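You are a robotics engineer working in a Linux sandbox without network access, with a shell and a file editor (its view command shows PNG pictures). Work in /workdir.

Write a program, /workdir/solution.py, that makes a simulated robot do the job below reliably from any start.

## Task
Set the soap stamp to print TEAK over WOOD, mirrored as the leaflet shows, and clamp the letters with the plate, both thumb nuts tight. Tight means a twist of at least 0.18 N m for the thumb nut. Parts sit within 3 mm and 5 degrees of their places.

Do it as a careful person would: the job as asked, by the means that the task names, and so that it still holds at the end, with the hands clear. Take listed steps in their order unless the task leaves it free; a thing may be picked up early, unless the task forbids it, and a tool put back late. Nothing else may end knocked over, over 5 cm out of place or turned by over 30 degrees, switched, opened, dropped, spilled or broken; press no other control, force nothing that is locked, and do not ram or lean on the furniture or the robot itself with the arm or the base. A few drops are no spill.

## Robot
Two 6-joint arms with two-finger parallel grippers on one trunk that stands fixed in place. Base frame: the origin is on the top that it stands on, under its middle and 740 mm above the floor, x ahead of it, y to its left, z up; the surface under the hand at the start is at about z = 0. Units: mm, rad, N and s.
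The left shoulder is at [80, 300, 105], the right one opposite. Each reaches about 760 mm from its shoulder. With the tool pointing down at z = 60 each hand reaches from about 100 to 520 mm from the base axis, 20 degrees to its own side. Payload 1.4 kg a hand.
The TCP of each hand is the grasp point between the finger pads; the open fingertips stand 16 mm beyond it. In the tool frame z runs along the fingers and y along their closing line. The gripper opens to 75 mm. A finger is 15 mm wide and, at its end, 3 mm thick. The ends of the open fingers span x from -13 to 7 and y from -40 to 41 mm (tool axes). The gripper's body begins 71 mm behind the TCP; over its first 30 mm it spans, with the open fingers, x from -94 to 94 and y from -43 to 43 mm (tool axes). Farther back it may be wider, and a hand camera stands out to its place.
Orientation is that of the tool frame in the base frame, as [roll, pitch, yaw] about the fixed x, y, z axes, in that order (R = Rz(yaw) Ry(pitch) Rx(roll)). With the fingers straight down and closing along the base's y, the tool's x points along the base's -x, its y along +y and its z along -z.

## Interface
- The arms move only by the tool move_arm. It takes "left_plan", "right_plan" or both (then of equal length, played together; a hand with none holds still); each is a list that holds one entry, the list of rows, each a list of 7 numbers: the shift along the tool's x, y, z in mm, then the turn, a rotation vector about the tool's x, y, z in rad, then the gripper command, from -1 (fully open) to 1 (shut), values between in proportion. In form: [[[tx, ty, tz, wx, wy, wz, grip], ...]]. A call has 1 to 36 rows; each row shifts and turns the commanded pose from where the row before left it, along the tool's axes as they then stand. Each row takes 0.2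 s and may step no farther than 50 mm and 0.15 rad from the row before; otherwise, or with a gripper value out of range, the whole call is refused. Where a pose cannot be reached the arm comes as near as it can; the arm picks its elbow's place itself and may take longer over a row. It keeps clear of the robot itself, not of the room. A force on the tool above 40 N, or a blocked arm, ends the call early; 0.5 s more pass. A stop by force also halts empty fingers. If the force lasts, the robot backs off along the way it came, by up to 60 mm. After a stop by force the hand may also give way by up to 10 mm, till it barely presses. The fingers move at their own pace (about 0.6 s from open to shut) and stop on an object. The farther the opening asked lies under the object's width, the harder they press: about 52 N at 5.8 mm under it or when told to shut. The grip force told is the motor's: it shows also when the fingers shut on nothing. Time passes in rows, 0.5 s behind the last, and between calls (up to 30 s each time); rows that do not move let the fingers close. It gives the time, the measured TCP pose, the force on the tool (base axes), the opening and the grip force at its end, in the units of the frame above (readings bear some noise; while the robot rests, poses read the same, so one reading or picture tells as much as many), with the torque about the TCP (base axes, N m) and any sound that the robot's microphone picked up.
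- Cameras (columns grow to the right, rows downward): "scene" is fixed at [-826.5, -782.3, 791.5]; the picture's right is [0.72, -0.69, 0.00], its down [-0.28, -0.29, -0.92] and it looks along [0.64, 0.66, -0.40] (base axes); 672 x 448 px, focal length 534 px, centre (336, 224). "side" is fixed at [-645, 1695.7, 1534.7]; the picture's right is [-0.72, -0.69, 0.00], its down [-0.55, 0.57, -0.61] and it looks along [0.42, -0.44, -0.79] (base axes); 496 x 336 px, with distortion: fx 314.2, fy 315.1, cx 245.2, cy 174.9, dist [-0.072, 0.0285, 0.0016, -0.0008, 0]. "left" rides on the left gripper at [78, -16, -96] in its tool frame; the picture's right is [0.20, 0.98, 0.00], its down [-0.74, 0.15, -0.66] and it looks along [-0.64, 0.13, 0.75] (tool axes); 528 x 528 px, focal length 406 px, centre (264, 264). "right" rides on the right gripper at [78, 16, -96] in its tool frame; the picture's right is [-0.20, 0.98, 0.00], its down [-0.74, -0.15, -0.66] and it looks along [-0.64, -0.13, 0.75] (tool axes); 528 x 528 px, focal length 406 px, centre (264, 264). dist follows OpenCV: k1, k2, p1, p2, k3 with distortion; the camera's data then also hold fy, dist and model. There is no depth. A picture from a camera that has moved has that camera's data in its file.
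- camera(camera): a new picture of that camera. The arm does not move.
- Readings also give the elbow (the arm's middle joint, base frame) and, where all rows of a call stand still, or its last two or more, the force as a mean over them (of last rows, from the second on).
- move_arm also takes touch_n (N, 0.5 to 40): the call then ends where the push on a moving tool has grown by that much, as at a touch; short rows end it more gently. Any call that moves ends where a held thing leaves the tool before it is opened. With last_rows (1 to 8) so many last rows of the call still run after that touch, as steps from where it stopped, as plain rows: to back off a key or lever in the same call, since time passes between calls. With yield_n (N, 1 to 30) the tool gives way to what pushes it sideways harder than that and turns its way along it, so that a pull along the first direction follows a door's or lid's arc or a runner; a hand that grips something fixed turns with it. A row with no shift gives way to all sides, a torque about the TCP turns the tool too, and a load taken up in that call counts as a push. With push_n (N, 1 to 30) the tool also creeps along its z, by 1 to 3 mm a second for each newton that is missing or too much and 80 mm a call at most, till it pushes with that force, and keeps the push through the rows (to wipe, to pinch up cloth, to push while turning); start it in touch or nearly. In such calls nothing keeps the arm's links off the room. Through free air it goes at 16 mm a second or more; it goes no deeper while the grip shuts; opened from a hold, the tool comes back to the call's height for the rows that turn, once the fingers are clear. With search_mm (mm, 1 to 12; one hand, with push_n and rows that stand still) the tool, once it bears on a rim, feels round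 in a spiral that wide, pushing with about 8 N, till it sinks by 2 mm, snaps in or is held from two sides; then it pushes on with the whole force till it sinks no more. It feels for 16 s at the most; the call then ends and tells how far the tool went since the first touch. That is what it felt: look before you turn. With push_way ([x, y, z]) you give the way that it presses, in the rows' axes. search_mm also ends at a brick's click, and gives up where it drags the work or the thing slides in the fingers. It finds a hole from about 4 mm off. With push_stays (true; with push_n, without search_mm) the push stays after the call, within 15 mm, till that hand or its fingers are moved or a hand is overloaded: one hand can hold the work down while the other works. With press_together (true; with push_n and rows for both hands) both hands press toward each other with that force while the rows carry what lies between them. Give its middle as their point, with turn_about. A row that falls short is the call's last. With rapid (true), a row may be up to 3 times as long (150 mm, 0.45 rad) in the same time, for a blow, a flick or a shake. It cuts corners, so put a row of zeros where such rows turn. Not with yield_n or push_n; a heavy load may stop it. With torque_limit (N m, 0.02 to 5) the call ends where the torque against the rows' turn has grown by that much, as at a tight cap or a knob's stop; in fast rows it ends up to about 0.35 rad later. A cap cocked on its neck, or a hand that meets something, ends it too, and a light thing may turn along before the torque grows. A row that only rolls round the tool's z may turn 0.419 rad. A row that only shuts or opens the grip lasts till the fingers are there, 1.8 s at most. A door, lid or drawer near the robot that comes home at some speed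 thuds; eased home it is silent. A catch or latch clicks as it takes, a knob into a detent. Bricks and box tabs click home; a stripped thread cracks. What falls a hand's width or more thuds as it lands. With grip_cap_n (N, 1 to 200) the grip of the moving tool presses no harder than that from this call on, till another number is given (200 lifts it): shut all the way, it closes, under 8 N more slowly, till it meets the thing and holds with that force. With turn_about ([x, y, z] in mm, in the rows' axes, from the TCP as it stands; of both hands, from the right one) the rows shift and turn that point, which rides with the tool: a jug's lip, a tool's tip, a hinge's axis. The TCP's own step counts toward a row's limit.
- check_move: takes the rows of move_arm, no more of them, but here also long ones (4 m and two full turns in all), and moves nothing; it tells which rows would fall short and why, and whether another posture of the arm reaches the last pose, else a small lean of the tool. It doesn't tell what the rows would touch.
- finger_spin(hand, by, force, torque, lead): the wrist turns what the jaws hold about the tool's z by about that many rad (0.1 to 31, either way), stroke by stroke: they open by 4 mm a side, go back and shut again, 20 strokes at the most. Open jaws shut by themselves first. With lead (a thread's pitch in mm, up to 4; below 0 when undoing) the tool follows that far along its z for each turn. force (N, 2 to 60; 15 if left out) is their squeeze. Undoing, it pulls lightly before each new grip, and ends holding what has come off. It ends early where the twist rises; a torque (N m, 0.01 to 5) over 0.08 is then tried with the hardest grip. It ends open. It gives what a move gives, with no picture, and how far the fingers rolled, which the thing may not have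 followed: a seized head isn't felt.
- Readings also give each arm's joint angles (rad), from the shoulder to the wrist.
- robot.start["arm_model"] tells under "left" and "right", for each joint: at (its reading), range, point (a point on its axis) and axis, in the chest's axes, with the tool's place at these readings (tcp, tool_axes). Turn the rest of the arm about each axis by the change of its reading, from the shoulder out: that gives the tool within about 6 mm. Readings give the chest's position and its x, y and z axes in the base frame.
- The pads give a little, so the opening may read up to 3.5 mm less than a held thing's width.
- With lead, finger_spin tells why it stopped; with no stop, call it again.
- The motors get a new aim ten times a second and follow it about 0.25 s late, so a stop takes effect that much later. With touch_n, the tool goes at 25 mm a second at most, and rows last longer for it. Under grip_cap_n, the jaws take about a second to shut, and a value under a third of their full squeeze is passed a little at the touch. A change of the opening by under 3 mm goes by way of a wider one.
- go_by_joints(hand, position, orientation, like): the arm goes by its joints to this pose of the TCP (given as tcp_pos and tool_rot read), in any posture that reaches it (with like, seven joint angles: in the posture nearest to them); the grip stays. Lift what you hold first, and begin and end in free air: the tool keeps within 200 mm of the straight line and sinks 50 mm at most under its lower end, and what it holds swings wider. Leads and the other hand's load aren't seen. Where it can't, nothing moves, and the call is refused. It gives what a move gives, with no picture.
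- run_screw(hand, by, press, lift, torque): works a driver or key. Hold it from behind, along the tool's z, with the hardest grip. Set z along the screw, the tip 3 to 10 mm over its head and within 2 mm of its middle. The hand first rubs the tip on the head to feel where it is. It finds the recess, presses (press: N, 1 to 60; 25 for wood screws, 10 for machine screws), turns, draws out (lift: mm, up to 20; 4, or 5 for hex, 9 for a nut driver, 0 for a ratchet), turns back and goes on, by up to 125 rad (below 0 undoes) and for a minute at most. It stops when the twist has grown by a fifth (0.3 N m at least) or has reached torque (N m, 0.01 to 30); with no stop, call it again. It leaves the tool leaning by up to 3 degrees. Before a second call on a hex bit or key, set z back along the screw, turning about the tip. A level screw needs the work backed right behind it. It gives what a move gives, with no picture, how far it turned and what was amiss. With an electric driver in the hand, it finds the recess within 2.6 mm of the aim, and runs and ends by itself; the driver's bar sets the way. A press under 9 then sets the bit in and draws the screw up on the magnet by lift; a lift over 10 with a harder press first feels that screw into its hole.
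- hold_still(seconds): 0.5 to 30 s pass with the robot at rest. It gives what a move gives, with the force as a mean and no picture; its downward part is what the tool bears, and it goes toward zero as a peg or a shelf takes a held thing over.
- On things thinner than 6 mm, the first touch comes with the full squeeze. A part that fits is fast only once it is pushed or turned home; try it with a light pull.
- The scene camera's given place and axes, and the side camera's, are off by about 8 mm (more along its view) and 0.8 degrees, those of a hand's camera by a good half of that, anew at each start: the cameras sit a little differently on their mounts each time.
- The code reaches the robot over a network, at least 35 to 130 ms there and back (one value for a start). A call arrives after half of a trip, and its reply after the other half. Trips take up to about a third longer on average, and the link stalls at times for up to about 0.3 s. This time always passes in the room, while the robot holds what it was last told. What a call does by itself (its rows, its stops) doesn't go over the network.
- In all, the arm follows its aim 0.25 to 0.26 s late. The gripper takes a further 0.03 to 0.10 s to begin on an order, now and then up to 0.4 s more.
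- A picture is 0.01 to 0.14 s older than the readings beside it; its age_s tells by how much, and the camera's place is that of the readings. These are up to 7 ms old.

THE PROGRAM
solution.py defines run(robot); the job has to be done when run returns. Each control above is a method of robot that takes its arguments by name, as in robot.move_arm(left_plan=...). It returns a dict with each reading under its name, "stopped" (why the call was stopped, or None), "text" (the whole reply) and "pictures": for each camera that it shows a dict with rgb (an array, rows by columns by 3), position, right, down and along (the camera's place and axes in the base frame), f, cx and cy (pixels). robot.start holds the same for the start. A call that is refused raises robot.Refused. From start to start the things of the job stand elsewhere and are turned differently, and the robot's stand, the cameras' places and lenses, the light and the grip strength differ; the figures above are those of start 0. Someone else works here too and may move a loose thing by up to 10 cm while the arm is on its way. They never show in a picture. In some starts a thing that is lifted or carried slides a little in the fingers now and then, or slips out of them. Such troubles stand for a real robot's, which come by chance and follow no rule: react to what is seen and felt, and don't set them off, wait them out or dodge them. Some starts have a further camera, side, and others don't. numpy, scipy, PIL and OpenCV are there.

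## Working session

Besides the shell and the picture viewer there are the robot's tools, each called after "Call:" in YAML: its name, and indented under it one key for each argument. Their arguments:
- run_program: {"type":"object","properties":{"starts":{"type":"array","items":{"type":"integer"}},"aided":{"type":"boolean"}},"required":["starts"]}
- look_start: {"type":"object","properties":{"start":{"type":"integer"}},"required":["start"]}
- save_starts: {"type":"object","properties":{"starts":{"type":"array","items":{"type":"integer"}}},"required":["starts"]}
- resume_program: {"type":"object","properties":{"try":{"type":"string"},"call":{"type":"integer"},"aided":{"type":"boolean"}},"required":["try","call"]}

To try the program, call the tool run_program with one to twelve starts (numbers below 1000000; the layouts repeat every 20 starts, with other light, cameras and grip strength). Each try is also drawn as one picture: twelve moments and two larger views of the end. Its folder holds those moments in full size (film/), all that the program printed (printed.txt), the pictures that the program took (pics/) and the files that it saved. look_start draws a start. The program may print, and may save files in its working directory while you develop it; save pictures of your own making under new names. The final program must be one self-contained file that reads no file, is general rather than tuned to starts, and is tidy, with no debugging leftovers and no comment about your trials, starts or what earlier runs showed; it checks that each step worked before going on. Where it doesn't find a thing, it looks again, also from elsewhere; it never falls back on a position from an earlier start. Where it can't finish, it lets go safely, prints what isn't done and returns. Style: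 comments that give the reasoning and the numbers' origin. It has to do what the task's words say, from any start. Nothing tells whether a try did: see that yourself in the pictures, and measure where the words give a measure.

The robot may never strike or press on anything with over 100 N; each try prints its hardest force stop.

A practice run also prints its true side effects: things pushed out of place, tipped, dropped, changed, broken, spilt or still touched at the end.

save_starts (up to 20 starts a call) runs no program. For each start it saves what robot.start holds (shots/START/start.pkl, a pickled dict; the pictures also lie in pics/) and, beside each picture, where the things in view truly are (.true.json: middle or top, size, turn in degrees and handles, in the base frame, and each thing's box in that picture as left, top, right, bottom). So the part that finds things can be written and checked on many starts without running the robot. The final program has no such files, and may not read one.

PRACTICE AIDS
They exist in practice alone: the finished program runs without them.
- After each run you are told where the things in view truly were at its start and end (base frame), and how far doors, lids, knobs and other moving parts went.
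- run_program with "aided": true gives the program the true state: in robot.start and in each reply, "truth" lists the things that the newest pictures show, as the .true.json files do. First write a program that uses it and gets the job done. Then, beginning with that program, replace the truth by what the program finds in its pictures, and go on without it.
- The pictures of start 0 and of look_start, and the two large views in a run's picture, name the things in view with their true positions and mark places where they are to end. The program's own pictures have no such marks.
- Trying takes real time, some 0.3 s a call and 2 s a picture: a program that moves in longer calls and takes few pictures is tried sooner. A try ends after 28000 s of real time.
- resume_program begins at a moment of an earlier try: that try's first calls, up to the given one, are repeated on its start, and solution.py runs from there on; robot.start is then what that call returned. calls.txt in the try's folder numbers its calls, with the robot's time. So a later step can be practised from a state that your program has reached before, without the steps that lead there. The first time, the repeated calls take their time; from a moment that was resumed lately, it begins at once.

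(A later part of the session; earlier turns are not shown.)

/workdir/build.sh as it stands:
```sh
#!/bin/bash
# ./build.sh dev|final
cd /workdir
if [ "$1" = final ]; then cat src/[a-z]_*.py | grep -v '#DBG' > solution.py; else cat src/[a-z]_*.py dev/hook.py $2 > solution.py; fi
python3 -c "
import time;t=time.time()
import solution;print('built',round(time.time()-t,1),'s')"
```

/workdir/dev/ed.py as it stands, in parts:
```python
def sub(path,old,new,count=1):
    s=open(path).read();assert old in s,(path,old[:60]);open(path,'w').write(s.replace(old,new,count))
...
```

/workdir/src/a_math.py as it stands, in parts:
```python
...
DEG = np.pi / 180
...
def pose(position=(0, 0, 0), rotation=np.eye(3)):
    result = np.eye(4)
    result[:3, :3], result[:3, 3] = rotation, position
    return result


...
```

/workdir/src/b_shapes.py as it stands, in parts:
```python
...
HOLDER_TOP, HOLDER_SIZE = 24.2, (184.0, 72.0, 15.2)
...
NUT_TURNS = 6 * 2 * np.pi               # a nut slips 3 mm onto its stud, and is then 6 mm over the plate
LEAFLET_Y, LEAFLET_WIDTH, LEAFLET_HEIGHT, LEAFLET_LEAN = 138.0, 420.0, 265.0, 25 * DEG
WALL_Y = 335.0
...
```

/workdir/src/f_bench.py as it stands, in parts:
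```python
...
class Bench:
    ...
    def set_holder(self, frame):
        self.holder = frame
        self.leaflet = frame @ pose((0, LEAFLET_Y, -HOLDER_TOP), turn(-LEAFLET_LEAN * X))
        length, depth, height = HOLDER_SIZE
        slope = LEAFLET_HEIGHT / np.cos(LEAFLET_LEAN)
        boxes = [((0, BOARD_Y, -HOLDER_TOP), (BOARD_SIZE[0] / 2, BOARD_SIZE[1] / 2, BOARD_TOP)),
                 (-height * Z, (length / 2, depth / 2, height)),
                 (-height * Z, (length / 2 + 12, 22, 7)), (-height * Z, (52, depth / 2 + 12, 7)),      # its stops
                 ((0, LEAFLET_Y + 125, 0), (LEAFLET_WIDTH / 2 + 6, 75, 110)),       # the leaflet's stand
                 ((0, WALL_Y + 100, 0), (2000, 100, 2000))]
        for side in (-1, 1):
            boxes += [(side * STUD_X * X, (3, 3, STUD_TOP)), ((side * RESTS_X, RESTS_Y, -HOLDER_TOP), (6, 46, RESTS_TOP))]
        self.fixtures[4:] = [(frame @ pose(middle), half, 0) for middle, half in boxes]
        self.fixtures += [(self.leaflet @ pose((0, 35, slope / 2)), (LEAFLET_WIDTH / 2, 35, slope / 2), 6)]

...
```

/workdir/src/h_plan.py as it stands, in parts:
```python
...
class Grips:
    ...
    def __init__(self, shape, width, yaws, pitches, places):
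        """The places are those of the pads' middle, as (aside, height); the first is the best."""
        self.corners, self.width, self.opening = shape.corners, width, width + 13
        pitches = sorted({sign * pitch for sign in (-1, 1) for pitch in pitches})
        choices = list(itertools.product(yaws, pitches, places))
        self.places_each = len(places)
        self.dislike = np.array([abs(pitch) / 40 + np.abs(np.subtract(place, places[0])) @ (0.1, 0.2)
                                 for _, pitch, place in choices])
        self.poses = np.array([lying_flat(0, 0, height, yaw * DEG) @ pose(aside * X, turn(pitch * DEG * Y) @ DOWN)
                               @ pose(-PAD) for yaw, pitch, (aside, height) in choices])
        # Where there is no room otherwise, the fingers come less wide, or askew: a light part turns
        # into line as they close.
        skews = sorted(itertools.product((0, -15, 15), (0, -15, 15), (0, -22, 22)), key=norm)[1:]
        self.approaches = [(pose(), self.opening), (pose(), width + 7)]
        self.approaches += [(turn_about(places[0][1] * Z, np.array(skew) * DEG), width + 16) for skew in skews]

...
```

```bash
cd /workdir && cat dev/hook.py dev/lib.py dev/p1.py dev/p3.py dev/ed.py
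```

```text
# ---- development hook (never in the final program) ----
import pickle,time,sys,traceback,os
np.set_printoptions(precision=2,suppress=True,linewidth=200)
_L=dict(calls=0,pics=0,t=0,truth={},n=0,t0=time.time());_out=None;MAXPICS=330
def P(*a):
    print('[c%d p%d t%.0f]'%(_L['calls'],_L['pics'],_L['t']),*[round(x,2) if isinstance(x,float) else x for x in a],file=_out,flush=True)
class Spy:
    def __init__(s,r): s.r=r;s.start=r.start;s.Refused=r.Refused;s.see(r.start)
    def see(s,o):
        _L['t']=o.get('time',_L['t'])
        if o.get('truth'):
            names={t['name'] for t in o['truth']}
            for t in o['truth']:
                k=[k for k,v in _L['truth'].items() if v['name']==t['name'] and (t['name'] not in('thumb nut','letter o block') or norm(np.subtract(v['centre'],t['centre']))<20)]
                _L['truth'][k[0] if k else len(_L['truth'])]=t
    def __getattr__(s,n):
        def f(**k):
            if _L['pics']>MAXPICS: raise SystemExit('budget')
            o=getattr(s.r,n)(**k);_L['calls']+=1;_L['pics']+=len(o.get('pictures') or {});s.see(o)
            extra=[l for l in o['text'].split('\n') if not l.startswith(('time:','left_','right_','chest')) and l.strip() and 'joints allow' not in l]
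            extra=[l for l in extra if 'changed by as much' not in l];st=o.get('stopped');st=None if st and 'changed by as much' in st else st
            if n!='camera' and (st or extra): P(n,'stop:',st,'|',' / '.join(extra)[:420])
            return o
        return f
def _gauge():
    h=[t for t in _L['truth'].values() if t['name']=='type holder']
    if not h or 'bench' not in _L: return np.eye(4)
    return lying_flat(*h[0]['centre'][:2],HOLDER_TOP,h[0]['yaw']*DEG)@inverse(_L['bench'].holder)
def _near(thing):
    key='block' if thing.shape is BLOCK else 'nut' if thing.shape is NUT else 'plate'
    c=[t for t in _L['truth'].values() if key in t['name']]
    if not c: return ''
    m=apply(_gauge(),thing.middle)
    t=min(c,key=lambda t:norm(m-t['centre']));return f"| true {t['name'][6:9]} d={np.round(m-t['centre'],1)} yaw {t['yaw']} tilt {t['tilt']}"
_SH={'brass':BLOCK,'red':NUT,'steel':PLATE}
def _save(j,tag):
    def th(t): return {**t.__dict__,'shape':t.shape.colour}
    S=dict(arms=[{**{k:v for k,v in a.__dict__.items() if k not in('robot','bench')},'open_shot':a.open_shot.__dict__,'held':a.held and th(a.held)} for a in j.arms],
           bench={**j.bench.__dict__,'things':[th(t) for t in j.bench.things]},truth=_L['truth'])
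    pickle.dump(S,open(f'state_{tag}.pkl','wb'));P('STATE',tag,'at call',_L['calls'])
def _load(robot,path):
    S=pickle.load(open(path,'rb'));j=Job(robot)
    def th(d):
        t=Thing(_SH[d['shape']],d['frame']);t.__dict__.update({**d,'shape':t.shape});return t
    j.bench.__dict__.update({**S['bench'],'things':[th(d) for d in S['bench']['things']]});j.bench.set_holder(j.bench.holder)
    for a,d in zip(j.arms,S['arms']):
        s=Shot.__new__(Shot);s.__dict__.update(d['open_shot']);a.__dict__.update({**d,'open_shot':s,'held':d['held'] and th(d['held'])})
    _L['bench']=j.bench;_L['truth']=S['truth'];return j
def _th(t): return f"{t.shape.colour} {t.letter} {t.lead:.2f} w{t.worth*1e3:.1f} {t.middle.round()} yaw {yaw_of(t.frame)/DEG:.0f} tilt {np.arccos(np.clip(t.frame[2,2],-1,1))/DEG:.0f} {_near(t)}"
def _draw(tag,shot,shape,frame,text):
    k=2;im=cv2.resize(np.clip(shot.rgb[:,:,::-1],0,255).astype('u1'),None,fx=k,fy=k,interpolation=cv2.INTER_CUBIC)
    m=match_edges(shot,shape,frame,shot.blank()==0,2,True)
    if m is not None:
        u=shot.project(frame,m[0]);res=((m[1]-u)*m[2]).sum(1)
        for p,e in zip(u,res): cv2.circle(im,tuple(np.round(((p+.5)*k-.5)*16).astype(int)),18,(0,255,0) if abs(e)<.9 else (0,0,255),-1,cv2.LINE_AA,4)
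    im=im[::-1,::-1].copy();cv2.putText(im,f"p{_L['pics']} {tag} {text}",(4,30),0,1,(0,255,255),2)
    _L['n']+=1;cv2.imwrite(f"o{_L['pics']:03d}_{tag}.jpg",im,[cv2.IMWRITE_JPEG_QUALITY,80])
def dbg(what,*a):
    if what=='note': P(*a)
    elif what=='fit':
        tag,shot,shape,fit=a[:4];d=difference(a[4],fit.frame) if len(a)>4 else np.zeros(6)
        P('  fit',tag,'%.2f'%fit.share,fit.matched,d[:3],d[3:]/DEG);_draw(tag,shot,shape,fit.frame,'%.2f'%fit.share)
    elif what=='calib':
        j,m=a
        if len(j.holder_views)%10==0: P('calib rms %.2f'%np.sqrt((m**2).mean()),j.bench.holder[:2,3],yaw_of(j.bench.holder)/DEG,*[np.r_[x.errors[:6]/DEG,x.errors[12:15],x.errors[15:]/DEG].round(1) for x in j.arms]);_L['bench']=j.bench
    elif what=='state': _save(*a)
    elif what=='survey':
        for t in a[0].bench.things: P(' ',_th(t))
    elif what=='plan':
        t,p=a;P('PLAN',_th(t))
        if p: T=t.frame@p.skew@p[1];P('    ',p[0].side,'direct' if p.direct else 'relay',p.opening,(turn_vector(p.skew)/DEG).round(),'grip',p[1][:3,3].round(1),'z',p[1][:3,2].round(2),'joints',(p[0].joints_for(T)/DEG).round(),'cpu %.0f'%time.process_time())
    elif what=='take': P('  take',a[0].letter,'%.2f w%.1f'%(a[0].lead,a[0].worth*1e3),a[1][:3],a[1][3:]/DEG,_near(a[0]))
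    elif what=='lag':
        arm,lag,r=a;_LAG.append((_L['calls'],arm.side,arm.aim.copy(),lag,bool(r['stopped']),arm.held is not None,arm.force.copy()))
        if norm(lag[:3])>6: P('  LAG',arm.side,arm.aim[:3,:3]@lag[:3],lag[3:]/DEG,arm.force)
    elif what=='grip': P('  grip w',a[0].width,'miss',a[1][:3],a[1][3:]/DEG,'f',a[0].force)
    elif what=='down': P('  down at',a[1][:3,3].round(),'dz',a[0].tool[2,3]-a[1][2,3],'f',a[0].force)
_run=run;_LAG=[];_META=[]
_shoot=Arm.shoot
def _sh(s):
    o=_shoot(s);_META.append(dict(call=_L['calls'],pic=_L['pics'],side=s.side,opening=o.opening,camera=o.camera,hand=s.hand,white=s.white,holder=s.bench.holder,grip=s.grip if s.held else None,held=s.held and s.held.shape.colour,
        things=[(t.shape.colour,t.frame,t.letter,t.in_place) for t in s.bench.things],truth=list(_L['truth'].values())));return o
Arm.shoot=_sh
def run(robot):
    global _out
    _out=open('log.txt','w')
    try: _run(Spy(robot))
    except BaseException: P(traceback.format_exc());print(traceback.format_exc().strip().split(chr(10))[-1][:150])
    pickle.dump((_LAG,_META),open('meta.pkl','wb'))
    P('END real %.0f cpu %.0f'%(time.time()-_L['t0'],time.process_time()))
import glob,pickle,time,sys
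for _f in sorted(glob.glob('/workdir/src/[a-z]_*.py')): exec(compile(open(_f).read(),_f,'exec'))
np.set_printoptions(precision=2,suppress=True,linewidth=170)
def big(shot,k=2): return cv2.resize(np.clip(shot.rgb[:,:,::-1],0,255).astype('u1'),None,fx=k,fy=k,interpolation=cv2.INTER_CUBIC)
def overlay(im,shot,shape,frame,k=2,view=None,r=14):
    m=match_edges(shot,shape,frame,shot.open_view() if view is None else view,2,True)
    if m is None: return im
    u=shot.project(frame,m[0]);res=((m[1]-u)*m[2]).sum(1)
    for p,e in zip(u,res): cv2.circle(im,tuple(np.round(((p+.5)*k-.5)*16).astype(int)),r,(0,255,0) if abs(e)<.9 else (0,0,255),-1,cv2.LINE_AA,4)
    return im
def cropat(im,u,h,k): return cv2.getRectSubPix(im,(h*k,h*k),(float((u[0]+.5)*k),float((u[1]+.5)*k)))[::-1,::-1].copy()
def mont(ims,cols,path='/workdir/pics/m.png'):
    h,w=ims[0].shape[:2];M=np.zeros((-(-len(ims)//cols)*h,cols*w,3),'u1')
    for k,i in enumerate(ims): M[k//cols*h:k//cols*h+h,k%cols*w:k%cols*w+w]=i if i.ndim==3 else i[...,None]
    cv2.imwrite(path,M)
def label(im,t): cv2.putText(im,t,(2,12),0,.4,(0,255,255),1);return im
import json
from PIL import Image
def load_run(run):
    LAG,META=pickle.load(open(f'/workdir/runs/{run}/meta.pkl','rb'))
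    for m in META: m['run']=run
    return META
def load_shot(m,final=None):
    P=sorted([p for p in glob.glob(f"/workdir/runs/{m['run']}/pics/*.png") if not p.split('/')[-1].startswith('000')],key=lambda p:int(p.split('/')[-1].split('_')[0]))
    f=P[m['pic']-1];c=json.load(open(f[:-3]+'json'));c['rgb']=np.array(Image.open(f).convert('RGB'))
    k=final or m
    s=Shot(c,m['side'],m['opening'],k['white']);s.hand=k['hand'];s.camera=m['camera'];s.joints=backward(s.side,s.reading@inverse(MOUNT[s.side]));return s
class FakeRobot:
    class Refused(Exception): pass
    def __init__(s): s.start=pickle.load(open('/workdir/shots/0/start.pkl','rb'))
_SH={'brass':BLOCK,'red':NUT,'steel':PLATE}
def job_at(m):
    "A Job as it stood at a picture of a run (errors as usual unless a state is given)"
    j=Job(FakeRobot());j.bench.set_holder(m['holder'])
    for c,f,l,ip in m['things']:
        t=Thing(_SH[c],f);t.in_place=ip;j.bench.things.append(t)
        if l: t.votes[LETTERS.index(l),0]=3
    a=[a for a in j.arms if a.side==m['side']][0];a.hand=m['hand'];a.width=m['opening']
    a.reading=a.aim=forward(a.side,a.joints_for(m['camera']@m['hand']))
    return j,a
def load_state(path):
    S=pickle.load(open(path,'rb'));j=Job(FakeRobot())
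    def th(d):
        t=Thing(_SH[d['shape']],d['frame']);t.__dict__.update({**d,'shape':t.shape});return t
    j.bench.__dict__.update({**S['bench'],'things':[th(d) for d in S['bench']['things']]});j.bench.set_holder(j.bench.holder)
    for a,d in zip(j.arms,S['arms']):
        s=Shot.__new__(Shot);s.__dict__.update(d['open_shot']);a.__dict__.update({**d,'open_shot':s,'held':d['held'] and th(d['held'])})
    return j,S['truth']
def true_layout(s):
    tr=[]
    for c in ('scene','side','left','right'):
        try: t=json.load(open(f'/workdir/shots/{s}/pics/000_{c}.true.json'))
        except FileNotFoundError: continue
        for x in (t if isinstance(t,list) else t['things']):
            if not any(y['name']==x['name'] and y['centre']==x['centre'] for y in tr): tr.append(x)
    return tr
def true_job(s,seed=None,flip=0):
    tr=true_layout(s);j=Job(FakeRobot());h=[t for t in tr if t['name']=='type holder'][0]
    j.bench.set_holder(lying_flat(*h['centre'][:2],HOLDER_TOP,h['yaw']*DEG));rng=np.random.default_rng(seed)
    for a in j.arms:
        if seed is not None: a.errors=USUAL_ERRORS+ERROR_SPREADS*rng.normal(size=18)*np.r_[[.8]*6,[.5]*12]
        a.open_shot=Shot(j.robot.start['pictures'][a.side],a.side,75,np.ones(3))
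    for t in tr:
        n=t['name'];sh=BLOCK if 'block' in n else NUT if 'nut' in n else PLATE if 'plate' in n else None
        if sh is None: continue
        R=turn(t['yaw']*DEG*Z)@turn((1-2*flip)*t['tilt']*DEG*(Y if t['tilt']==90 else X))
        f=pose(np.array(t['centre'])-R@sh.middle,R)
        low=apply(f,sh.corners)[:,2].min();f[2,3]+=(t['foot_top_z'][0] if t['tilt']<5 else max(t['foot_top_z'][0],j.bench.ground_at(f[:3,3]) if sh is BLOCK else 0))-low
        th=Thing(sh,f);th.worth=.004
        if sh is BLOCK: th.votes[LETTERS.index(n[7].upper()),0]=3
        j.bench.things.append(th)
    j.bench.search_anew();return j
def dbg(*a):pass
exec(open('/workdir/dev/lib.py').read())
def sim(s,seed,flip):
    j=true_job(s,seed,flip);b=j.bench;out=[]
    for a in j.arms: a.reading=a.aim=forward(a.side,a.joints_for(a.facing(-40,170,160)))
    def carry(t,goal,final,name):
        txt=name+('' if t.upright else '~')+':'
        for k in range(5):
            pl=Planner(j.arms,b,t,goal);p=pl.choose_grip()
            if p is None: txt+='NONE(%d,%d)'%tuple(t.middle[:2]);break
            a,g,d=p.arm,p.grip,p.direct;txt+=a.side[0]+('*' if p.opening!=pl.grips.opening else '')
            if a.route(drawn_back(t.frame@p.skew@g),p.opening) is None: txt+='!way'
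            if d: break
            c=pl.choose_spot([(a,g,0.)])
            if c[2] is None: txt+='NOSPOT';break
            t.frame=c[2]@inverse(g)
            if t.frame[2,2]>.9: t.frame=lying_flat(*t.frame[:2,3],b.ground_at(t.middle),yaw_of(t.frame))
        else: txt+='LOOP'
        t.frame=b.holder@final;t.in_place=True;out.append(txt)
    for p in j.pockets:
        ts=[t for t in b.loose(BLOCK) if t.letter==p.letter]
        if ts: carry(ts[0],j.letter_goal(p),p.seat,p.letter)
        else: out.append(p.letter+'?')
    carry(b.loose(PLATE)[0],j.plate_goal(),pose(Z),'P')
    for side in(-1,1):
        if b.loose(NUT): carry(b.loose(NUT)[0],j.nut_goal(side),pose((side*STUD_X,0,6)),'n')
    return ' '.join(out)
seed=int(sys.argv[1])
for s in ([int(x) for x in sys.argv[2].split(',')] if len(sys.argv)>2 else range(20)):
    t=time.time();print(s,sim(s,seed*100+s,seed%2),'%.0fs'%(time.time()-t),flush=True)
def dbg(*a):pass
exec(open('/workdir/dev/lib.py').read())
j=true_job(8,108);b=j.bench;t=[t for t in b.loose(BLOCK) if t.letter=='W'][0];a=j.arms[1];G=GRIPS[BLOCK];room=b.obstacles(t);res=[]
for sk in itertools.product((0,-15,15,-25,25),(0,-15,15,-25,25),(0,-22,22,-32,32)):
    S=turn_about(25*Z,np.array(sk)*DEG);tools=t.frame@S@G.poses;st=strain(a,tools,[drawn_back]);pts=hand_points(31)
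    for i in np.flatnonzero(np.isfinite(st)):
        r=min(room(placed(T,pts)) for T in (tools[i],drawn_back(tools[i])))
        p=placed(tools[i],pts);k=np.argmin([room(q[None]) for q in p]) if r>-6 else 0
        res.append((r,sk,G.poses[i][:3,3].round(),G.poses[i][:3,2].round(2),a.margin(tools[i]).round(2),pts[k].round(),tools[i][:3,2].round(2)))
res.sort(key=lambda r:-r[0]);seen=set()
for r in res:
    if r[1] not in seen and len(seen)<14: seen.add(r[1]);print(*r)
def sub(path,old,new,count=1):
    s=open(path).read();assert old in s,(path,old[:60]);open(path,'w').write(s.replace(old,new,count))
def between(path,a,b,new):
    s=open(path).read();i=s.index(a);j=s.index(b,i) if b else len(s);open(path,'w').write(s[:i]+new+s[j:])
```

```bash
cd /workdir && cat src/c_vision.py src/e_finding.py
```

```text
# ----------------------------------------------------------------------------------------------
# Pictures
# ----------------------------------------------------------------------------------------------

# The left hand is the mirror image of the right one.
HANDED = {"left": -1, "right": 1}
MOUNT = {side: pose((78.3, 16.2 * sign, -96.2), Rotation.from_matrix(
    [[-0.2029 * sign, -0.7384, -0.6432], [0.9792, -0.1528 * sign, -0.1335 * sign],
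     [0.0, -0.6569, 0.7540]]).as_matrix()) for side, sign in HANDED.items()}
FULL_OPENING = 75.0

# The outline of a finger as the hand's camera sees it, as (tool x, outwards from the pad, tool z):
# tip, outside of the tip, knee, root, and both ends of the pad's far edge. First the finger on
# the camera's side, then the other.
FINGER_OUTLINES = np.array([
    [(5.1, 0, 16), (6.5, 1.8, 13.9), (6.5, 6.6, -13.1), (6.6, 19.9, -45.1), (-15.5, 0, 14.3), (-41.9, 0, -37.6)],
    [(5.0, 0, 16), (7.4, 1.3, 13.2), (7.5, 5.9, -13.7), (8.0, 18.7, -45.5), (-8.7, 0, 13.2), (-45.0, 0, -36.8)]])
# Cross-sections of a finger: tool z, far edge, near edge, thickness.
FINGER_SECTIONS = np.array([(16, -7, 5.5, 1.5), (13, -9.5, 7, 2.2), (-13, -28, 7, 6.6),
                            (-45, -51, 7.5, 20), (-71, -69, 7.5, 22)])


def finger_corners(opening, sign, sections):
    return np.array([(x, sign * (opening / 2 + outwards), z) for z, far, near, thick in sections
                     for x in (far, near) for outwards in (0, thick)])


def glare(colours):
    """1 where the lamp's reflection has washed out the hue, as it may on a whole face."""
    return ramp(colours.mean(-1), 200, 225)


class Shot:
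    """One picture of a hand camera, with where that camera stood."""

    def __init__(self, picture, side, opening, white):
        self.side, self.opening = side, opening
        self.focal = picture["f"]
        self.centre = np.array([picture["cx"], picture["cy"]]) - 0.5     # pixels count from 0
        axes = np.array([picture["right"], picture["down"], picture["along"]]).T
        self.reading = pose(picture["position"], Rotation.from_matrix(axes).as_matrix())
        self.camera = self.reading              # in the base frame; calibration improves on it
        self.hand = inverse(MOUNT[side])        # the tool's frame in the camera's
        self.raw = np.asarray(picture["rgb"])
        self.size = np.array(self.raw.shape[1::-1])
        self.balance(white)

    def balance(self, white):
        """Takes out the colour cast. The materials are told apart by hue, as shadows are deep."""
        self.rgb = cv2.GaussianBlur(self.raw * np.float32(white.mean() / white), (0, 0), 0.6)

    def channel(self, colour, rgb=None):
        red, green, blue = np.moveaxis(self.rgb if rgb is None else rgb, -1, 0)
        excess = {"blue": lambda: blue - red,
                  "red": lambda: red - np.maximum(green, blue),
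                  "steel": lambda: red + blue - 2 * green,
                  # Wood is as yellow as brass, but redder.
                  "brass": lambda: np.minimum(red, green) - blue - 0.5 * np.maximum(red - green, 0)}
        return excess[colour]() / (red + green + blue + 15)

    def project(self, frame, points):
        """Pixels of points that are given in a frame, itself given in the camera's."""
        seen = apply(frame, points)
        return seen[..., :2] / np.maximum(seen[..., 2:], 1) * self.focal + self.centre

    def seen_from_here(self, frame):
        return inverse(self.camera) @ frame

    def pixel_of(self, point):
        return self.project(inverse(self.camera), point)

    def point_at(self, pixels, height):
        """Where the rays through these pixels come down to that height."""
        flat = (np.asarray(pixels, float) - self.centre) / self.focal
        rays = np.concatenate([flat, np.ones_like(flat[..., :1])], -1) @ self.camera[:3, :3].T
        return self.camera[:3, 3] + rays * (height - self.camera[2, 3]) / np.minimum(rays[..., 2:], -1e-3)

    def paint(self, mask, frame, solids, value=1, corner=(0, 0)):
        for solid in solids:
            if apply(frame, solid)[:, 2].min() > 5:
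                pixels = np.round((self.project(frame, solid) - corner) * 16).astype(np.int32)
                cv2.fillConvexPoly(mask, cv2.convexHull(pixels), value, shift=4)
        return mask

    def blank(self):
        return np.zeros(self.raw.shape[:2], np.uint8)

    def finger_mask(self):
        solids = [finger_corners(self.opening, sign, FINGER_SECTIONS[i:i + 2])
                  for sign in (-1, 1) for i in range(len(FINGER_SECTIONS) - 1)]
        return self.paint(self.blank(), self.hand, solids)

    def cover(self, things, border):
        """Mask of these things (frame in the camera's, shape), widened by a border in pixels."""
        mask = self.blank()
        for frame, shape in things:
            self.paint(mask, frame, shape.solids)
        return cv2.dilate(mask, np.ones((border, border), np.uint8))

    def open_view(self, things=(), border=3):
        """Pixels that neither the hand nor these things cover."""
        mask = self.finger_mask() | self.cover(things, border)
        self.paint(mask, self.hand, [np.array(list(itertools.product((-50, 9), (-70, 70), (-56, -110))), float)])
        mask[:2] = mask[-2:] = mask[:, :2] = mask[:, -2:] = 1
        return cv2.dilate(mask, np.ones((5, 5), np.uint8)) == 0

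    @staticmethod
    def well_inside(view):
        return cv2.erode(np.uint8(view), np.ones((31, 31), np.uint8), borderValue=0) > 0

    def look_up(self, mask, pixels):
        column, row = np.clip(np.round(pixels), 0, self.size - 1).astype(int).T
        return mask[row, column]

    def across(self, pixels, normals, offsets):
        """Colours along each normal, averaged over a little of the edge."""
        along = np.c_[normals[:, 1], -normals[:, 0]]
        total = 0
        for aside in (-1.2, 0, 1.2):
            at = np.float32((pixels + aside * along)[:, None] + offsets[:, None] * normals[:, None])
            total = total + cv2.remap(self.rgb, at[..., 0], at[..., 1], cv2.INTER_LINEAR,
                                      borderMode=cv2.BORDER_REPLICATE)
        return total / 3

    def normals(self, frame, points, directions, outwards):
        pixels = self.project(frame, points)
        along = unit(self.project(frame, points + 0.1 * directions) - pixels)
        normals = np.c_[-along[:, 1], along[:, 0]]
        leaving = ((self.project(frame, points + 0.1 * outwards) - pixels) * normals).sum(1)
        return pixels, normals * np.where(leaving < 0, -1, 1)[:, None]


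def strongest(evidence, sharpness, offsets, reach):
    """For each row, the offset of the best peak of evidence, set finely by the peak of sharpness."""
    peaks = np.zeros(evidence.shape, bool)
    peaks[:, 2:-2] = (evidence[:, 2:-2] >= evidence[:, 1:-3]) & (evidence[:, 2:-2] > evidence[:, 3:-1])
    worth = np.where(peaks & (evidence > 1), np.sqrt(np.abs(evidence)), 0) * np.exp(-0.5 * (offsets / reach) ** 2)
    close = np.abs(np.arange(len(offsets)) - worth.argmax(1)[:, None]) <= 2
    best = np.clip(np.where(close, sharpness, -np.inf).argmax(1), 1, len(offsets) - 2)
    before, at, after = (sharpness[np.arange(len(best)), best + i] for i in (-1, 0, 1))
    fine = np.clip(0.25 * (before - after) / np.minimum(before - 2 * at + after, -1e-6), -0.25, 0.25)
    return offsets[best] + fine, worth.max(1) > 0


def match_edges(shot, shape, frame, view, reach, folds):
    """Finds the shape's visible edges within reach pixels of where the frame puts them."""
    points, directions, face, other, kind = np.split(shape.edges, [3, 6, 9, 12], axis=1)
    eye = inverse(frame)[:3, 3]
    facing, other_facing = ((unit(eye - points) * normal).sum(1) for normal in (face, other))
    rim = kind[:, 0] == RIM
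    outline = (facing * other_facing < 0) & (~rim | (facing > 0) & (shape.colour != "blue"))
    fold = (facing > 0.06) & (other_facing > 0.06)
    outwards = np.where(outline[:, None], face + other, other)
    if len(shape.solids) > 1:       # an outline in front of the part itself has no change of hue
        on_itself = outline & shape.meets(eye, points + 0.4 * outwards, beyond=True)
        hidden = shape.meets(eye, points)
        outline, fold = outline & ~on_itself & ~hidden, fold & ~hidden
    wanted = (outline & (folds | ~rim) | fold & folds) & shot.look_up(view, shot.project(frame, points))
    if wanted.sum() < 8:
        return None
    points, outline, rim = points[wanted], outline[wanted, None], rim[wanted, None]
    pixels, normals = shot.normals(frame, points, directions[wanted], outwards[wanted])
    offsets = np.arange(-reach - 2, reach + 2.01, 0.5)
    colours = shot.across(pixels, normals, offsets)
    hue = shot.channel(shape.colour, colours)
    change = colours[:, 2:] - colours[:, :-2]
    brightness = colours.mean(2)[:, 1:-1] + 12
    # The wall of an opening is darker than the face round it. 1 is what stands out of the grain.
    sharpness = np.where(rim, -change.mean(2), np.linalg.norm(change, axis=2) / np.sqrt(3))
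    leaves_part = np.maximum((hue[:, :-2] - hue[:, 2:]) / 0.02, -glare(colours[:, :-2]) * change.mean(2) / 8)
    evidence = np.where(outline & ~rim, leaves_part, sharpness / brightness / 0.04)
    found_at, found = strongest(evidence, sharpness, offsets[1:-1], reach)
    return points[found], (pixels + normals * found_at[:, None])[found], normals[found], len(points)


class Fit:
    """A frame in the camera's frame, with how well the picture bears it out."""

    def __init__(self, frame, information, matched, expected):
        self.frame, self.information, self.matched = frame, information, matched
        self.share = matched / max(expected, 1)


def align(shot, matcher, frame, guess, trust, stages):
    """Moves the frame till its edges lie on those that the matcher finds, drawn towards the guess."""
    for reach, folds in stages:
        matches = matcher(frame, reach, folds)
        if matches is None or len(matches[0]) < 6:
            return Fit(guess, np.zeros((6, 6)), 0, 1)
        points, pixels, normals, expected = matches
        spread = max(0.5, reach / 4)
        for _ in range(3):
            misses = ((pixels - shot.project(frame, points)) * normals).sum(1)
            seen = apply(frame, points)
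            slope = np.c_[normals, -(normals * seen[:, :2]).sum(1) / seen[:, 2]] * shot.focal / seen[:, 2:]
            slope = slope @ frame[:3, :3]
            slopes = np.c_[slope, np.cross(points, slope)]
            # Neighbours on an edge err alike, so each counts for a quarter; outliers for less.
            weight = 0.25 / (spread ** 2 + misses ** 2)
            information = (slopes.T * weight) @ slopes
            frame = nudged(frame, np.linalg.solve(
                information + trust, slopes.T @ (weight * misses) + trust @ difference(frame, guess)))
    return Fit(frame, information, int((np.abs(misses) < 0.9).sum()), expected)


def fit_shape(shot, shape, guess, trust, reach, view=None, restarts=0):
    """Fits a shape from a guess that is within about reach pixels; poor fits are tried anew."""
    view = shot.open_view() if view is None else view

    def matcher(frame, within, folds):
        return match_edges(shot, shape, frame, view, within, folds)

    coarse = [(r, False) for r in (35, 25, 14, 8, 5) if r <= reach]
    fine = [(3, True), (2, True), (2, True)]
    best = align(shot, matcher, guess, guess, trust, coarse + [(4, True)] * (reach >= 4) + fine)
    scatter = np.linalg.cholesky(np.linalg.inv(trust + weights(2, 2, 1.5, *[1.5 / np.ptp(shape.corners)] * 3)))
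    dice = np.random.default_rng(0)
    for _ in range(restarts):
        if best.share > 0.85:
            break
        again = align(shot, matcher, nudged(best.frame, scatter @ dice.normal(size=6)), guess, trust,
                      [(7, True), (5, True)] + fine)
        best = again if again.matched > best.matched else best
    return best


def fit_fingers(shots):
    """The tool's frame in the camera's, from the outline of the open fingers in these shots."""
    first = shots[0]
    rows = []
    for outline, sign in zip(FINGER_OUTLINES, HANDED[first.side] * np.array([1, -1])):
        corners = (outline + (0, first.opening / 2, 0)) * (1, sign, 1)
        lines = [(0, 1, 2, Z), (1, 2, 8, Y), (2, 3, 8, Y), (4, 5, 12, -X - Y)]
        for start, end, count, outwards in lines + [(0, 4, 3, Z - Y)] * int(sign != HANDED[first.side]):
            along = corners[end] - corners[start]
            for share in (np.arange(count) + 1) / (count + 1) * (0.65 if end == 3 else 1):
                rows.append(np.r_[corners[start] + share * along, unit(along), outwards * (1, sign, 1)])
    points, directions, outwards = np.split(np.array(rows), 3, axis=1)

    def matcher(frame, reach, _):
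        # The fingers are darker than the ground, and they alone stand still from shot to shot.
        pixels, normals = first.normals(frame, points, directions, outwards)
        offsets = np.arange(-reach - 2, reach + 2.01, 0.5)
        grey = np.percentile([shot.across(pixels, normals, offsets).mean(2) for shot in shots], 70, axis=0)
        rise = grey[:, 2:] - grey[:, :-2]
        found_at, found = strongest(rise / 3, rise, offsets[1:-1], reach)
        return points[found], (pixels + normals * found_at[:, None])[found], normals[found], len(points)

    # The mount is off by about 5 mm but only 0.3 degrees an axis.
    guess = inverse(MOUNT[first.side])
    return align(first, matcher, guess, guess, weights(6, 6, 8, 0.002, 0.002, 0.002),
                 [(reach, False) for reach in (50, 35, 20, 10, 5, 3, 2)])


# ----------------------------------------------------------------------------------------------
# Finding the parts in pictures
# ----------------------------------------------------------------------------------------------

# Halfway between the hue of each material and that of the nearest other one (wood, or the board).
HUE_LIMIT = {"blue": 0.09, "steel": -0.035, "brass": 0.09, "red": 0.2}

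# The raised letters as they read on the blocks, that is mirrored: strokes 1.8 mm wide. N, I and L
# lie on the board as well and must not be mistaken for the others.
STROKES = {
    "T": [[(-5.5, 5.5), (5.5, 5.5)], [(0, 5.5), (0, -5.5)]],
    "E": [[(-5, 5.5), (4.3, 5.5), (4.3, -5.5), (-5, -5.5)], [(4.3, 0), (-3, 0)]],
    "A": [[(-5.3, -5.5), (0, 5.5), (5.3, -5.5)], [(-3, -1.4), (3, -1.4)]],
    "K": [[(4.2, 5.5), (4.2, -5.5)], [(-4.5, 5.5), (3.8, 0), (-4.5, -5.5)]],
    "W": [[(-5.7, 5.5), (-3, -5.5), (0, 2), (3, -5.5), (5.7, 5.5)]],
    "O": [[(-2.3, 5.4), (2.3, 5.4), (5.3, 2.3), (5.3, -2.3), (2.3, -5.4), (-2.3, -5.4), (-5.3, -2.3),
           (-5.3, 2.3), (-2.3, 5.4)]],
    "D": [[(4.2, 5.5), (4.2, -5.5), (-1, -5.5), (-5.2, -2.3), (-5.2, 2.3), (-1, 5.5), (4.2, 5.5)]],
    "N": [[(-4.6, 5.5), (-4.6, -5.5), (4.6, 5.5), (4.6, -5.5)]],
    "I": [[(0, 5.5), (0, -5.5)]],
    "L": [[(3.7, 5.5), (3.7, -5.5), (-4.3, -5.5)]]}
LETTERS = "".join(STROKES)
# A letter counts as read where its votes lead by this much. One good view gives an O a lead of
# about 0.4 over a D, and the other letters over 1.
SURE = 0.4


def resting_turns(*families):
    return [[turn(yaw * DEG * Z) @ turn(np.array(tip) * DEG) for yaw in yaws] for tip, yaws in families]


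# A block stands, lies on a flat side, or lies on its foot's flange with the head lower. A nut lies
# flat, leans on something, or stands on its rim.
RESTING = {
    BLOCK: resting_turns(((0, 0, 0), range(0, 180, 15)), ((0, 90, 0), range(0, 360, 15)),
                         ((96, 0, 0), range(0, 360, 15))),
    NUT: resting_turns(((0, 0, 0), [0]), *[((tip, 0, 0), range(0, 360, 30)) for tip in (20, 40, 60)],
                       ((90, 0, 0), range(0, 180, 20)))}


def evidence_of(shot, colour, view):
    """1 where a pixel has that colour, -1 where it hasn't, 0 where it is covered or washed out."""
    return np.float32(np.clip((shot.channel(colour) - HUE_LIMIT[colour]) / 0.03, glare(shot.rgb) - 1, 1) * view)


def search_flat(shots, shape, height, middle, extent):
    """Likely frames, best first, of the holder or the plate with its top face at that height."""
    cell = 3.0
    steps = np.arange(-extent - 120, extent + 120, cell)
    grid = np.stack([*np.meshgrid(middle[0] + steps, middle[1] + steps), np.full((len(steps),) * 2, height)], -1)
    total = np.zeros(grid.shape[:2], np.float32)
    for shot in shots:
        pixels = np.float32(shot.pixel_of(grid))
        near = np.linalg.norm(grid - shot.camera[:3, 3], axis=-1) < 520
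        total += near * cv2.remap(evidence_of(shot, shape.colour, shot.open_view()), pixels[..., 0], pixels[..., 1],
                                  cv2.INTER_LINEAR)
    total = np.clip(total, -1, 1)
    kernel_grid = np.stack(np.meshgrid(*[np.arange(-40, 41) * cell] * 2), -1)
    half, top = shape.corners.max(0)[:2], shape.corners[:, 2].max()
    found = []
    for yaw in np.arange(0, 180, 4) * DEG:
        outside = (np.abs(kernel_grid @ turn(yaw * Z)[:2, :2]) - half).max(-1)
        kernel = np.float32(np.where(outside < 0, 1, -0.7 * (outside > 3) * (outside < 18)))
        _, score, _, (column, row) = cv2.minMaxLoc(cv2.matchTemplate(total, kernel, cv2.TM_CCORR))
        found.append((score / (outside < 0).sum(), lying_flat(*grid[row + 40, column + 40] - top * Z, yaw)))
    return sorted(found, key=lambda entry: -entry[0])


def read_letter(shot, frame, view):
    """How well each letter, at each quarter turn, matches the block's top face (correlation)."""
    ray = unit(inverse(frame)[:3, 3] - BODY_TOP * Z)
    steps = np.arange(-32, 33) / 4
    face = np.stack([*np.meshgrid(steps, steps), np.full((len(steps),) * 2, BODY_TOP)], -1)
    pixels = np.float32(shot.project(frame, face))
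    inner = slice(6, -6)
    scores = np.zeros((len(LETTERS), 4))
    if ray[2] < 0.3 or shot.look_up(view, pixels[inner, inner].reshape(-1, 2)).mean() < 0.97:
        return scores
    seen = cv2.remap(shot.rgb[..., :2].sum(2), pixels[..., 0], pixels[..., 1], cv2.INTER_LINEAR)
    seen = np.log(np.minimum(seen, np.float32(np.percentile(seen[inner, inner], 85))) + 20)     # without glints
    # A raised stroke hides a strip of the face behind it, and a far one is blurred.
    hidden = -ray[:2] / ray[2] * (LETTER_TOP - 0.3 - BODY_TOP)
    blur = 4 * frame[2, 3] / shot.focal * 0.9
    for (index, letter), quarter in itertools.product(enumerate(LETTERS), range(4)):
        drawn = np.full(seen.shape, 255, np.uint8)
        for stroke, share in itertools.product(STROKES[letter], np.linspace(0, 1, 2 + int(norm(hidden)))):
            corners = np.array(stroke) @ turn(quarter * np.pi / 2 * Z)[:2, :2].T + share * hidden
            cv2.polylines(drawn, [np.int32((corners * 4 + 32) * 16)], False, 0, 6, shift=4)
        drawn = cv2.GaussianBlur(np.float32(drawn), (0, 0), blur)[inner, inner]
        scores[index, quarter] = cv2.matchTemplate(seen, drawn, cv2.TM_CCOEFF_NORMED).max()
    return np.clip(scores, 0, 0.95)


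class Sighting:
    """A part as one picture shows it. Its frame is in the base frame."""

    def __init__(self, shot, shape, fit, view):
        self.shape, self.share, self.frame = shape, fit.share, shot.camera @ fit.frame
        self.middle = apply(self.frame, shape.middle)
        self.distance = norm(self.middle - shot.camera[:3, 3])
        self.in_view = shot.look_up(view, shot.project(fit.frame, shape.edges[:, :3])).mean()
        self.votes, self.merit = np.zeros((len(LETTERS), 4)), fit.share
        if shape is BLOCK:
            scores = read_letter(shot, fit.frame, view)
            # Log-likelihoods. Far, slanting and badly fitted faces are misread, so they count less.
            steepness = unit(inverse(fit.frame)[:3, 3] - BODY_TOP * Z)[2]
            self.votes = -np.log(1 - scores ** 2) * (
                ramp(steepness, 0.35, 0.7) * ramp(self.distance, 420, 270) * ramp(fit.share, 0.35, 0.7))
            # A letter's top points along the foot, which is plain to see on a lying block.
            self.votes[:, 1::2] *= self.frame[2, 2] > 0.9
            crosswise = scores[:, 1::2].max() > max(0.6, scores[:, ::2].max() + 0.08)
            self.merit += 0.25 * max(0, scores[:, ::2].max() - 0.5) - 0.3 * crosswise
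        self.worth = self.merit * self.in_view ** 2 / self.distance


def sight(shot, shape, frame, view):
    """Fits a part that rests near this frame: its height and tilt are known better than its place."""
    tilt_spread = 0.15 if shape is NUT and frame[2, 2] < 0.99 else 0.03
    sightings = []
    # The flanges hardly show in a silhouette, so a standing block is tried both ways.
    for guess in [frame] + [spun(frame, np.pi / 2)] * int(shape is BLOCK and frame[2, 2] > 0.9):
        to_base = np.kron(np.eye(2), guess[:3, :3])
        trust = to_base.T @ weights(5, 5, 2.5, tilt_spread, tilt_spread, 0.15) @ to_base
        guess = shot.seen_from_here(guess)
        fit = fit_shape(shot, shape, guess, trust, 8 if guess[2, 3] > 200 else 14, view, restarts=2)
        sightings.append(Sighting(shot, shape, fit, view))
    best = max(sightings, key=lambda sighting: sighting.merit)
    best.votes[:, ::2] += 3 * (best.share - min(s.share for s in sightings)) * ramp(best.distance, 420, 270)
    return best


def find_plate(shot, view, guess=None):
    """The plate, at the guess or wherever else the picture shows it; None if it doesn't."""
    def guesses():
        if guess is not None:
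            yield guess
        middle = shot.point_at(shot.centre + (0, -100), RESTS_TOP)
        for score, frame in search_flat([shot], PLATE, RESTS_TOP, middle, 200)[:1]:
            if score > 0.2:
                yield frame

    for frame in guesses():
        fit = fit_shape(shot, PLATE, shot.seen_from_here(frame), weights(8, 8, 5, 0.06, 0.04, 0.06), 25, view, restarts=8)
        dbg("fit", "plate", shot, PLATE, fit, shot.seen_from_here(frame))  #DBG
        if fit.share > 0.6 and fit.matched > 40:
            return Sighting(shot, PLATE, fit, view)
    return None


def silhouette_matches(shot, shape, evidence, pixel, ground_at):
    """For each way of resting, the frame whose silhouette covers most of the colour near this pixel."""
    ground = ground_at(shot.point_at(pixel, BOARD_TOP + 12))
    scale = min(1.0, 1.2 * apply(inverse(shot.camera), shot.point_at(pixel, ground + 12))[2] / shot.focal)
    to_patch = np.c_[scale * np.eye(2), 60 - scale * pixel]
    patch = cv2.warpAffine(evidence, to_patch, (120, 120))
    if shape is BLOCK:      # the dark letter is a part of it
        patch = cv2.morphologyEx(patch, cv2.MORPH_CLOSE, np.ones((5, 5), np.uint8))
    else:                   # only the dark bore tells which way a nut leans
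        red = np.log(cv2.warpAffine(shot.rgb[..., 0], to_patch, (120, 120), borderValue=255) + 10)
        square = np.ones((11, 11), np.uint8)
        inside = cv2.erode(cv2.morphologyEx(patch, cv2.MORPH_CLOSE, square), square) > 0
        patch[inside & (cv2.morphologyEx(red, cv2.MORPH_BLACKHAT, square) > 0.4)] = -1
    results = []
    for family in RESTING[shape]:
        tried = []
        for rotation in family:
            height = ground - ((shape.corners - shape.middle) @ rotation[2]).min()
            frame = pose(shot.point_at(pixel, height) - rotation @ shape.middle, rotation)
            drawn = np.zeros((76, 76), np.float32)
            parts = [(solid, 1) for solid in shape.solids]
            if shape is NUT and apply(inverse(frame), shot.camera[:3, 3])[2] > 60:
                parts.append((shape.edges[shape.edges[:, 12] == RIM, :3], -2))
            for solid, value in parts:
                corners = (shot.project(shot.seen_from_here(frame), solid) - pixel) * scale + 38
                cv2.fillConvexPoly(drawn, cv2.convexHull(np.int32(corners * 16)), value, shift=4)
            _, score, _, place = cv2.minMaxLoc(cv2.matchTemplate(patch, drawn, cv2.TM_CCORR))
            moved = shot.point_at(pixel + (np.array(place) - 22) / scale, height) - shot.point_at(pixel, height)
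            tried.append((score, score / max(np.abs(drawn).sum(), 1), shifted(frame, moved)))
        results.append(max(tried, key=lambda entry: entry[0]))
    return sorted(results, key=lambda entry: -entry[0])


def find_parts(shot, shape, view, ground_at):
    """All blocks, or all nuts, that the picture shows within 420 mm."""
    evidence = evidence_of(shot, shape.colour, view)
    sightings = []
    for _ in range(14):
        depth = cv2.distanceTransform(np.uint8(cv2.GaussianBlur(evidence, (0, 0), 1) > 0.3), cv2.DIST_L2, 3)
        _, radius, _, pixel = cv2.minMaxLoc(depth)
        if radius < 3:
            break
        pixel = np.array(pixel, float)
        distance = norm(shot.point_at(pixel, BOARD_TOP + 12) - shot.camera[:3, 3])
        done = cv2.circle(shot.blank(), tuple(pixel.astype(int)), int(radius + 3), 1, -1)
        if distance < 420 and radius * distance / shot.focal > 2.5:
            matches = silhouette_matches(shot, shape, evidence, pixel, ground_at)
            seen = [(score / matches[0][0], sight(shot, shape, frame, view)) for score, filled, frame in matches
                    if filled > 0.25 and score > 0.8 * matches[0][0]]
            seen = [(score + s.merit + 0.15 * (s.frame[2, 2] > 0.98), s) for score, s in seen if s.share > 0.35]
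            if seen:
                sightings.append(max(seen, key=lambda entry: entry[0])[1])
                done |= shot.cover([(shot.seen_from_here(sightings[-1].frame), shape)], 5)
        evidence[done > 0] = np.minimum(evidence[done > 0], 0)
    return sightings
```

```bash
cd /workdir && python3 - <<'E'
exec(open('dev/ed.py').read())
sub('src/b_shapes.py',"138.0, 420.0, 265.0, 25 * DEG","138.0, 420.0, 265.0, 28 * DEG")
sub('src/f_bench.py',"""                 ((0, LEAFLET_Y + 125, 0), (LEAFLET_WIDTH / 2 + 6, 75, 110)),       # the leaflet's stand
""","""                 ((0, LEAFLET_Y + 100, -HOLDER_TOP), (LEAFLET_WIDTH / 2, 100, 4)),     # the leaflet's foot
                 ((0, LEAFLET_Y + 140, 0), (130, 60, 120)),                            # and its prop
""")
sub('src/f_bench.py',"""pose((0, 35, slope / 2)), (LEAFLET_WIDTH / 2, 35, slope / 2), 6)]""","""pose((0, 4, slope / 2)), (LEAFLET_WIDTH / 2, 4, slope / 2), 6)]""")
E
python3 dev/p1.py 1 1,8,11,9; python3 dev/p3.py
```

```text
1 T:rl E:l A:l K:l W:l O:rl O:l D:rl P:l n:l n:r 3s
8 T:l E:ll A:rl K:r W:NONE(654,206) O:r O:l D:r P:r n:l n~:rr 3s
11 T:rl E:l A:rl K:l W? O:r O:ll D:l P:l n:l n:l 3s
9 T? E:l A:rl K:ll W:l O:lr O? D:r P:r n:l n:r 3s
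12.517050442517288 (-15, 25, -32) [ 0.  1. 35.] [-0.   -0.28 -0.96] 0.31 [ 6. 17. 16.  0.] [ 0.5  -0.44 -0.75]
10.901799514049554 (25, 25, -32) [ 0. 15. 31.] [-0.   -0.77 -0.64] 0.14 [ 6. 17. 16.  0.] [ 0.44 -0.51 -0.74]
10.25623001048621 (15, 25, -32) [ 0. 14. 32.] [-0.   -0.69 -0.72] 0.4 [ 94.  43. -71.   4.] [ 0.49 -0.5  -0.71]
10.004921832125163 (-25, 25, -32) [ 0.  6. 36.] [-0.   -0.14 -0.99] 0.48 [ 94.  43. -71.   4.] [ 0.53 -0.41 -0.74]
9.548605653019163 (25, 15, -32) [ 0. 15. 30.] [-0.   -0.83 -0.56] 0.43 [ 16. -43. -71.   4.] [ 0.52 -0.39 -0.76]
8.147823301411183 (15, 15, -32) [ 0. 15. 31.] [-0.   -0.77 -0.64] 0.61 [ 16. -43. -71.   4.] [ 0.57 -0.38 -0.73]
7.404694846682414 (0, 25, -22) [ 0. 11. 34.] [-0.   -0.41 -0.91] 0.1 [ 31. -43. -71.   4.] [ 0.45 -0.4  -0.8 ]
5.872558219708733 (25, 25, -22) [ 0. 15. 31.] [-0.   -0.77 -0.64] 0.31 [ 31. -43. -71.   4.] [ 0.49 -0.41 -0.77]
5.22987401553773 (15, 25, -22) [ 0. 14. 32.] [-0.   -0.69 -0.72] 0.52 [ 31. -43. -71.   4.] [ 0.54 -0.4  -0.74]
5.192098728346622 (-15, 25, -22) [ 0. 10. 35.] [-0.   -0.28 -0.96] 0.53 [ 16. -43. -71.   4.] [ 0.55 -0.37 -0.75]
4.830649733746043 (0, 15, -32) [ 0. 13. 33.] [-0.   -0.56 -0.83] 0.53 [-16. -43. -71.   4.] [ 0.55 -0.34 -0.76]
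4.648469445217252 (15, -25, 22) [15. -0. 19.] [-0.94  0.   -0.34] 0.05 [ 94.  43. -71.   4.] [ 0.37 -0.58 -0.73]
3.914874620998974 (-25, 0, -22) [14. -0. 32.] [-0.69  0.   -0.72] 0.19 [-94.  26. -71.   4.] [ 0.26 -0.66 -0.71]
3.5827414028407247 (-25, 25, -22) [ 0.  9. 36.] [-0.   -0.14 -0.99] 0.6 [ 16. -43. -71.   4.] [ 0.57 -0.35 -0.74]
```

```bash
cd /workdir && python3 - <<'E'
exec(open('dev/ed.py').read())
sub('src/h_plan.py',"""        skews = sorted(itertools.product((0, -15, 15), (0, -15, 15), (0, -22, 22)), key=norm)[1:]
""","""        tips = (0, -15, 15, -25, 25)
        skews = sorted(itertools.product(tips, tips, (0, -22, 22)), key=norm)[1:]
""")
E
for s in 1 2 3; do python3 dev/p1.py $s 8; done; ./build.sh dev
```

```text
8 T:l E:ll A:rl K:r W:l*r O:r O:l D:r P:r n:l n~:rr 4s
8 T:l E:l A:rl K:r W:l*r O:r O:l D:r P:r n:l n~:rr 4s
8 T:l E:ll A:rl K:r W:l*r O:r O:l D:r P:r n:l n~:rr 4s
built 0.5 s
```

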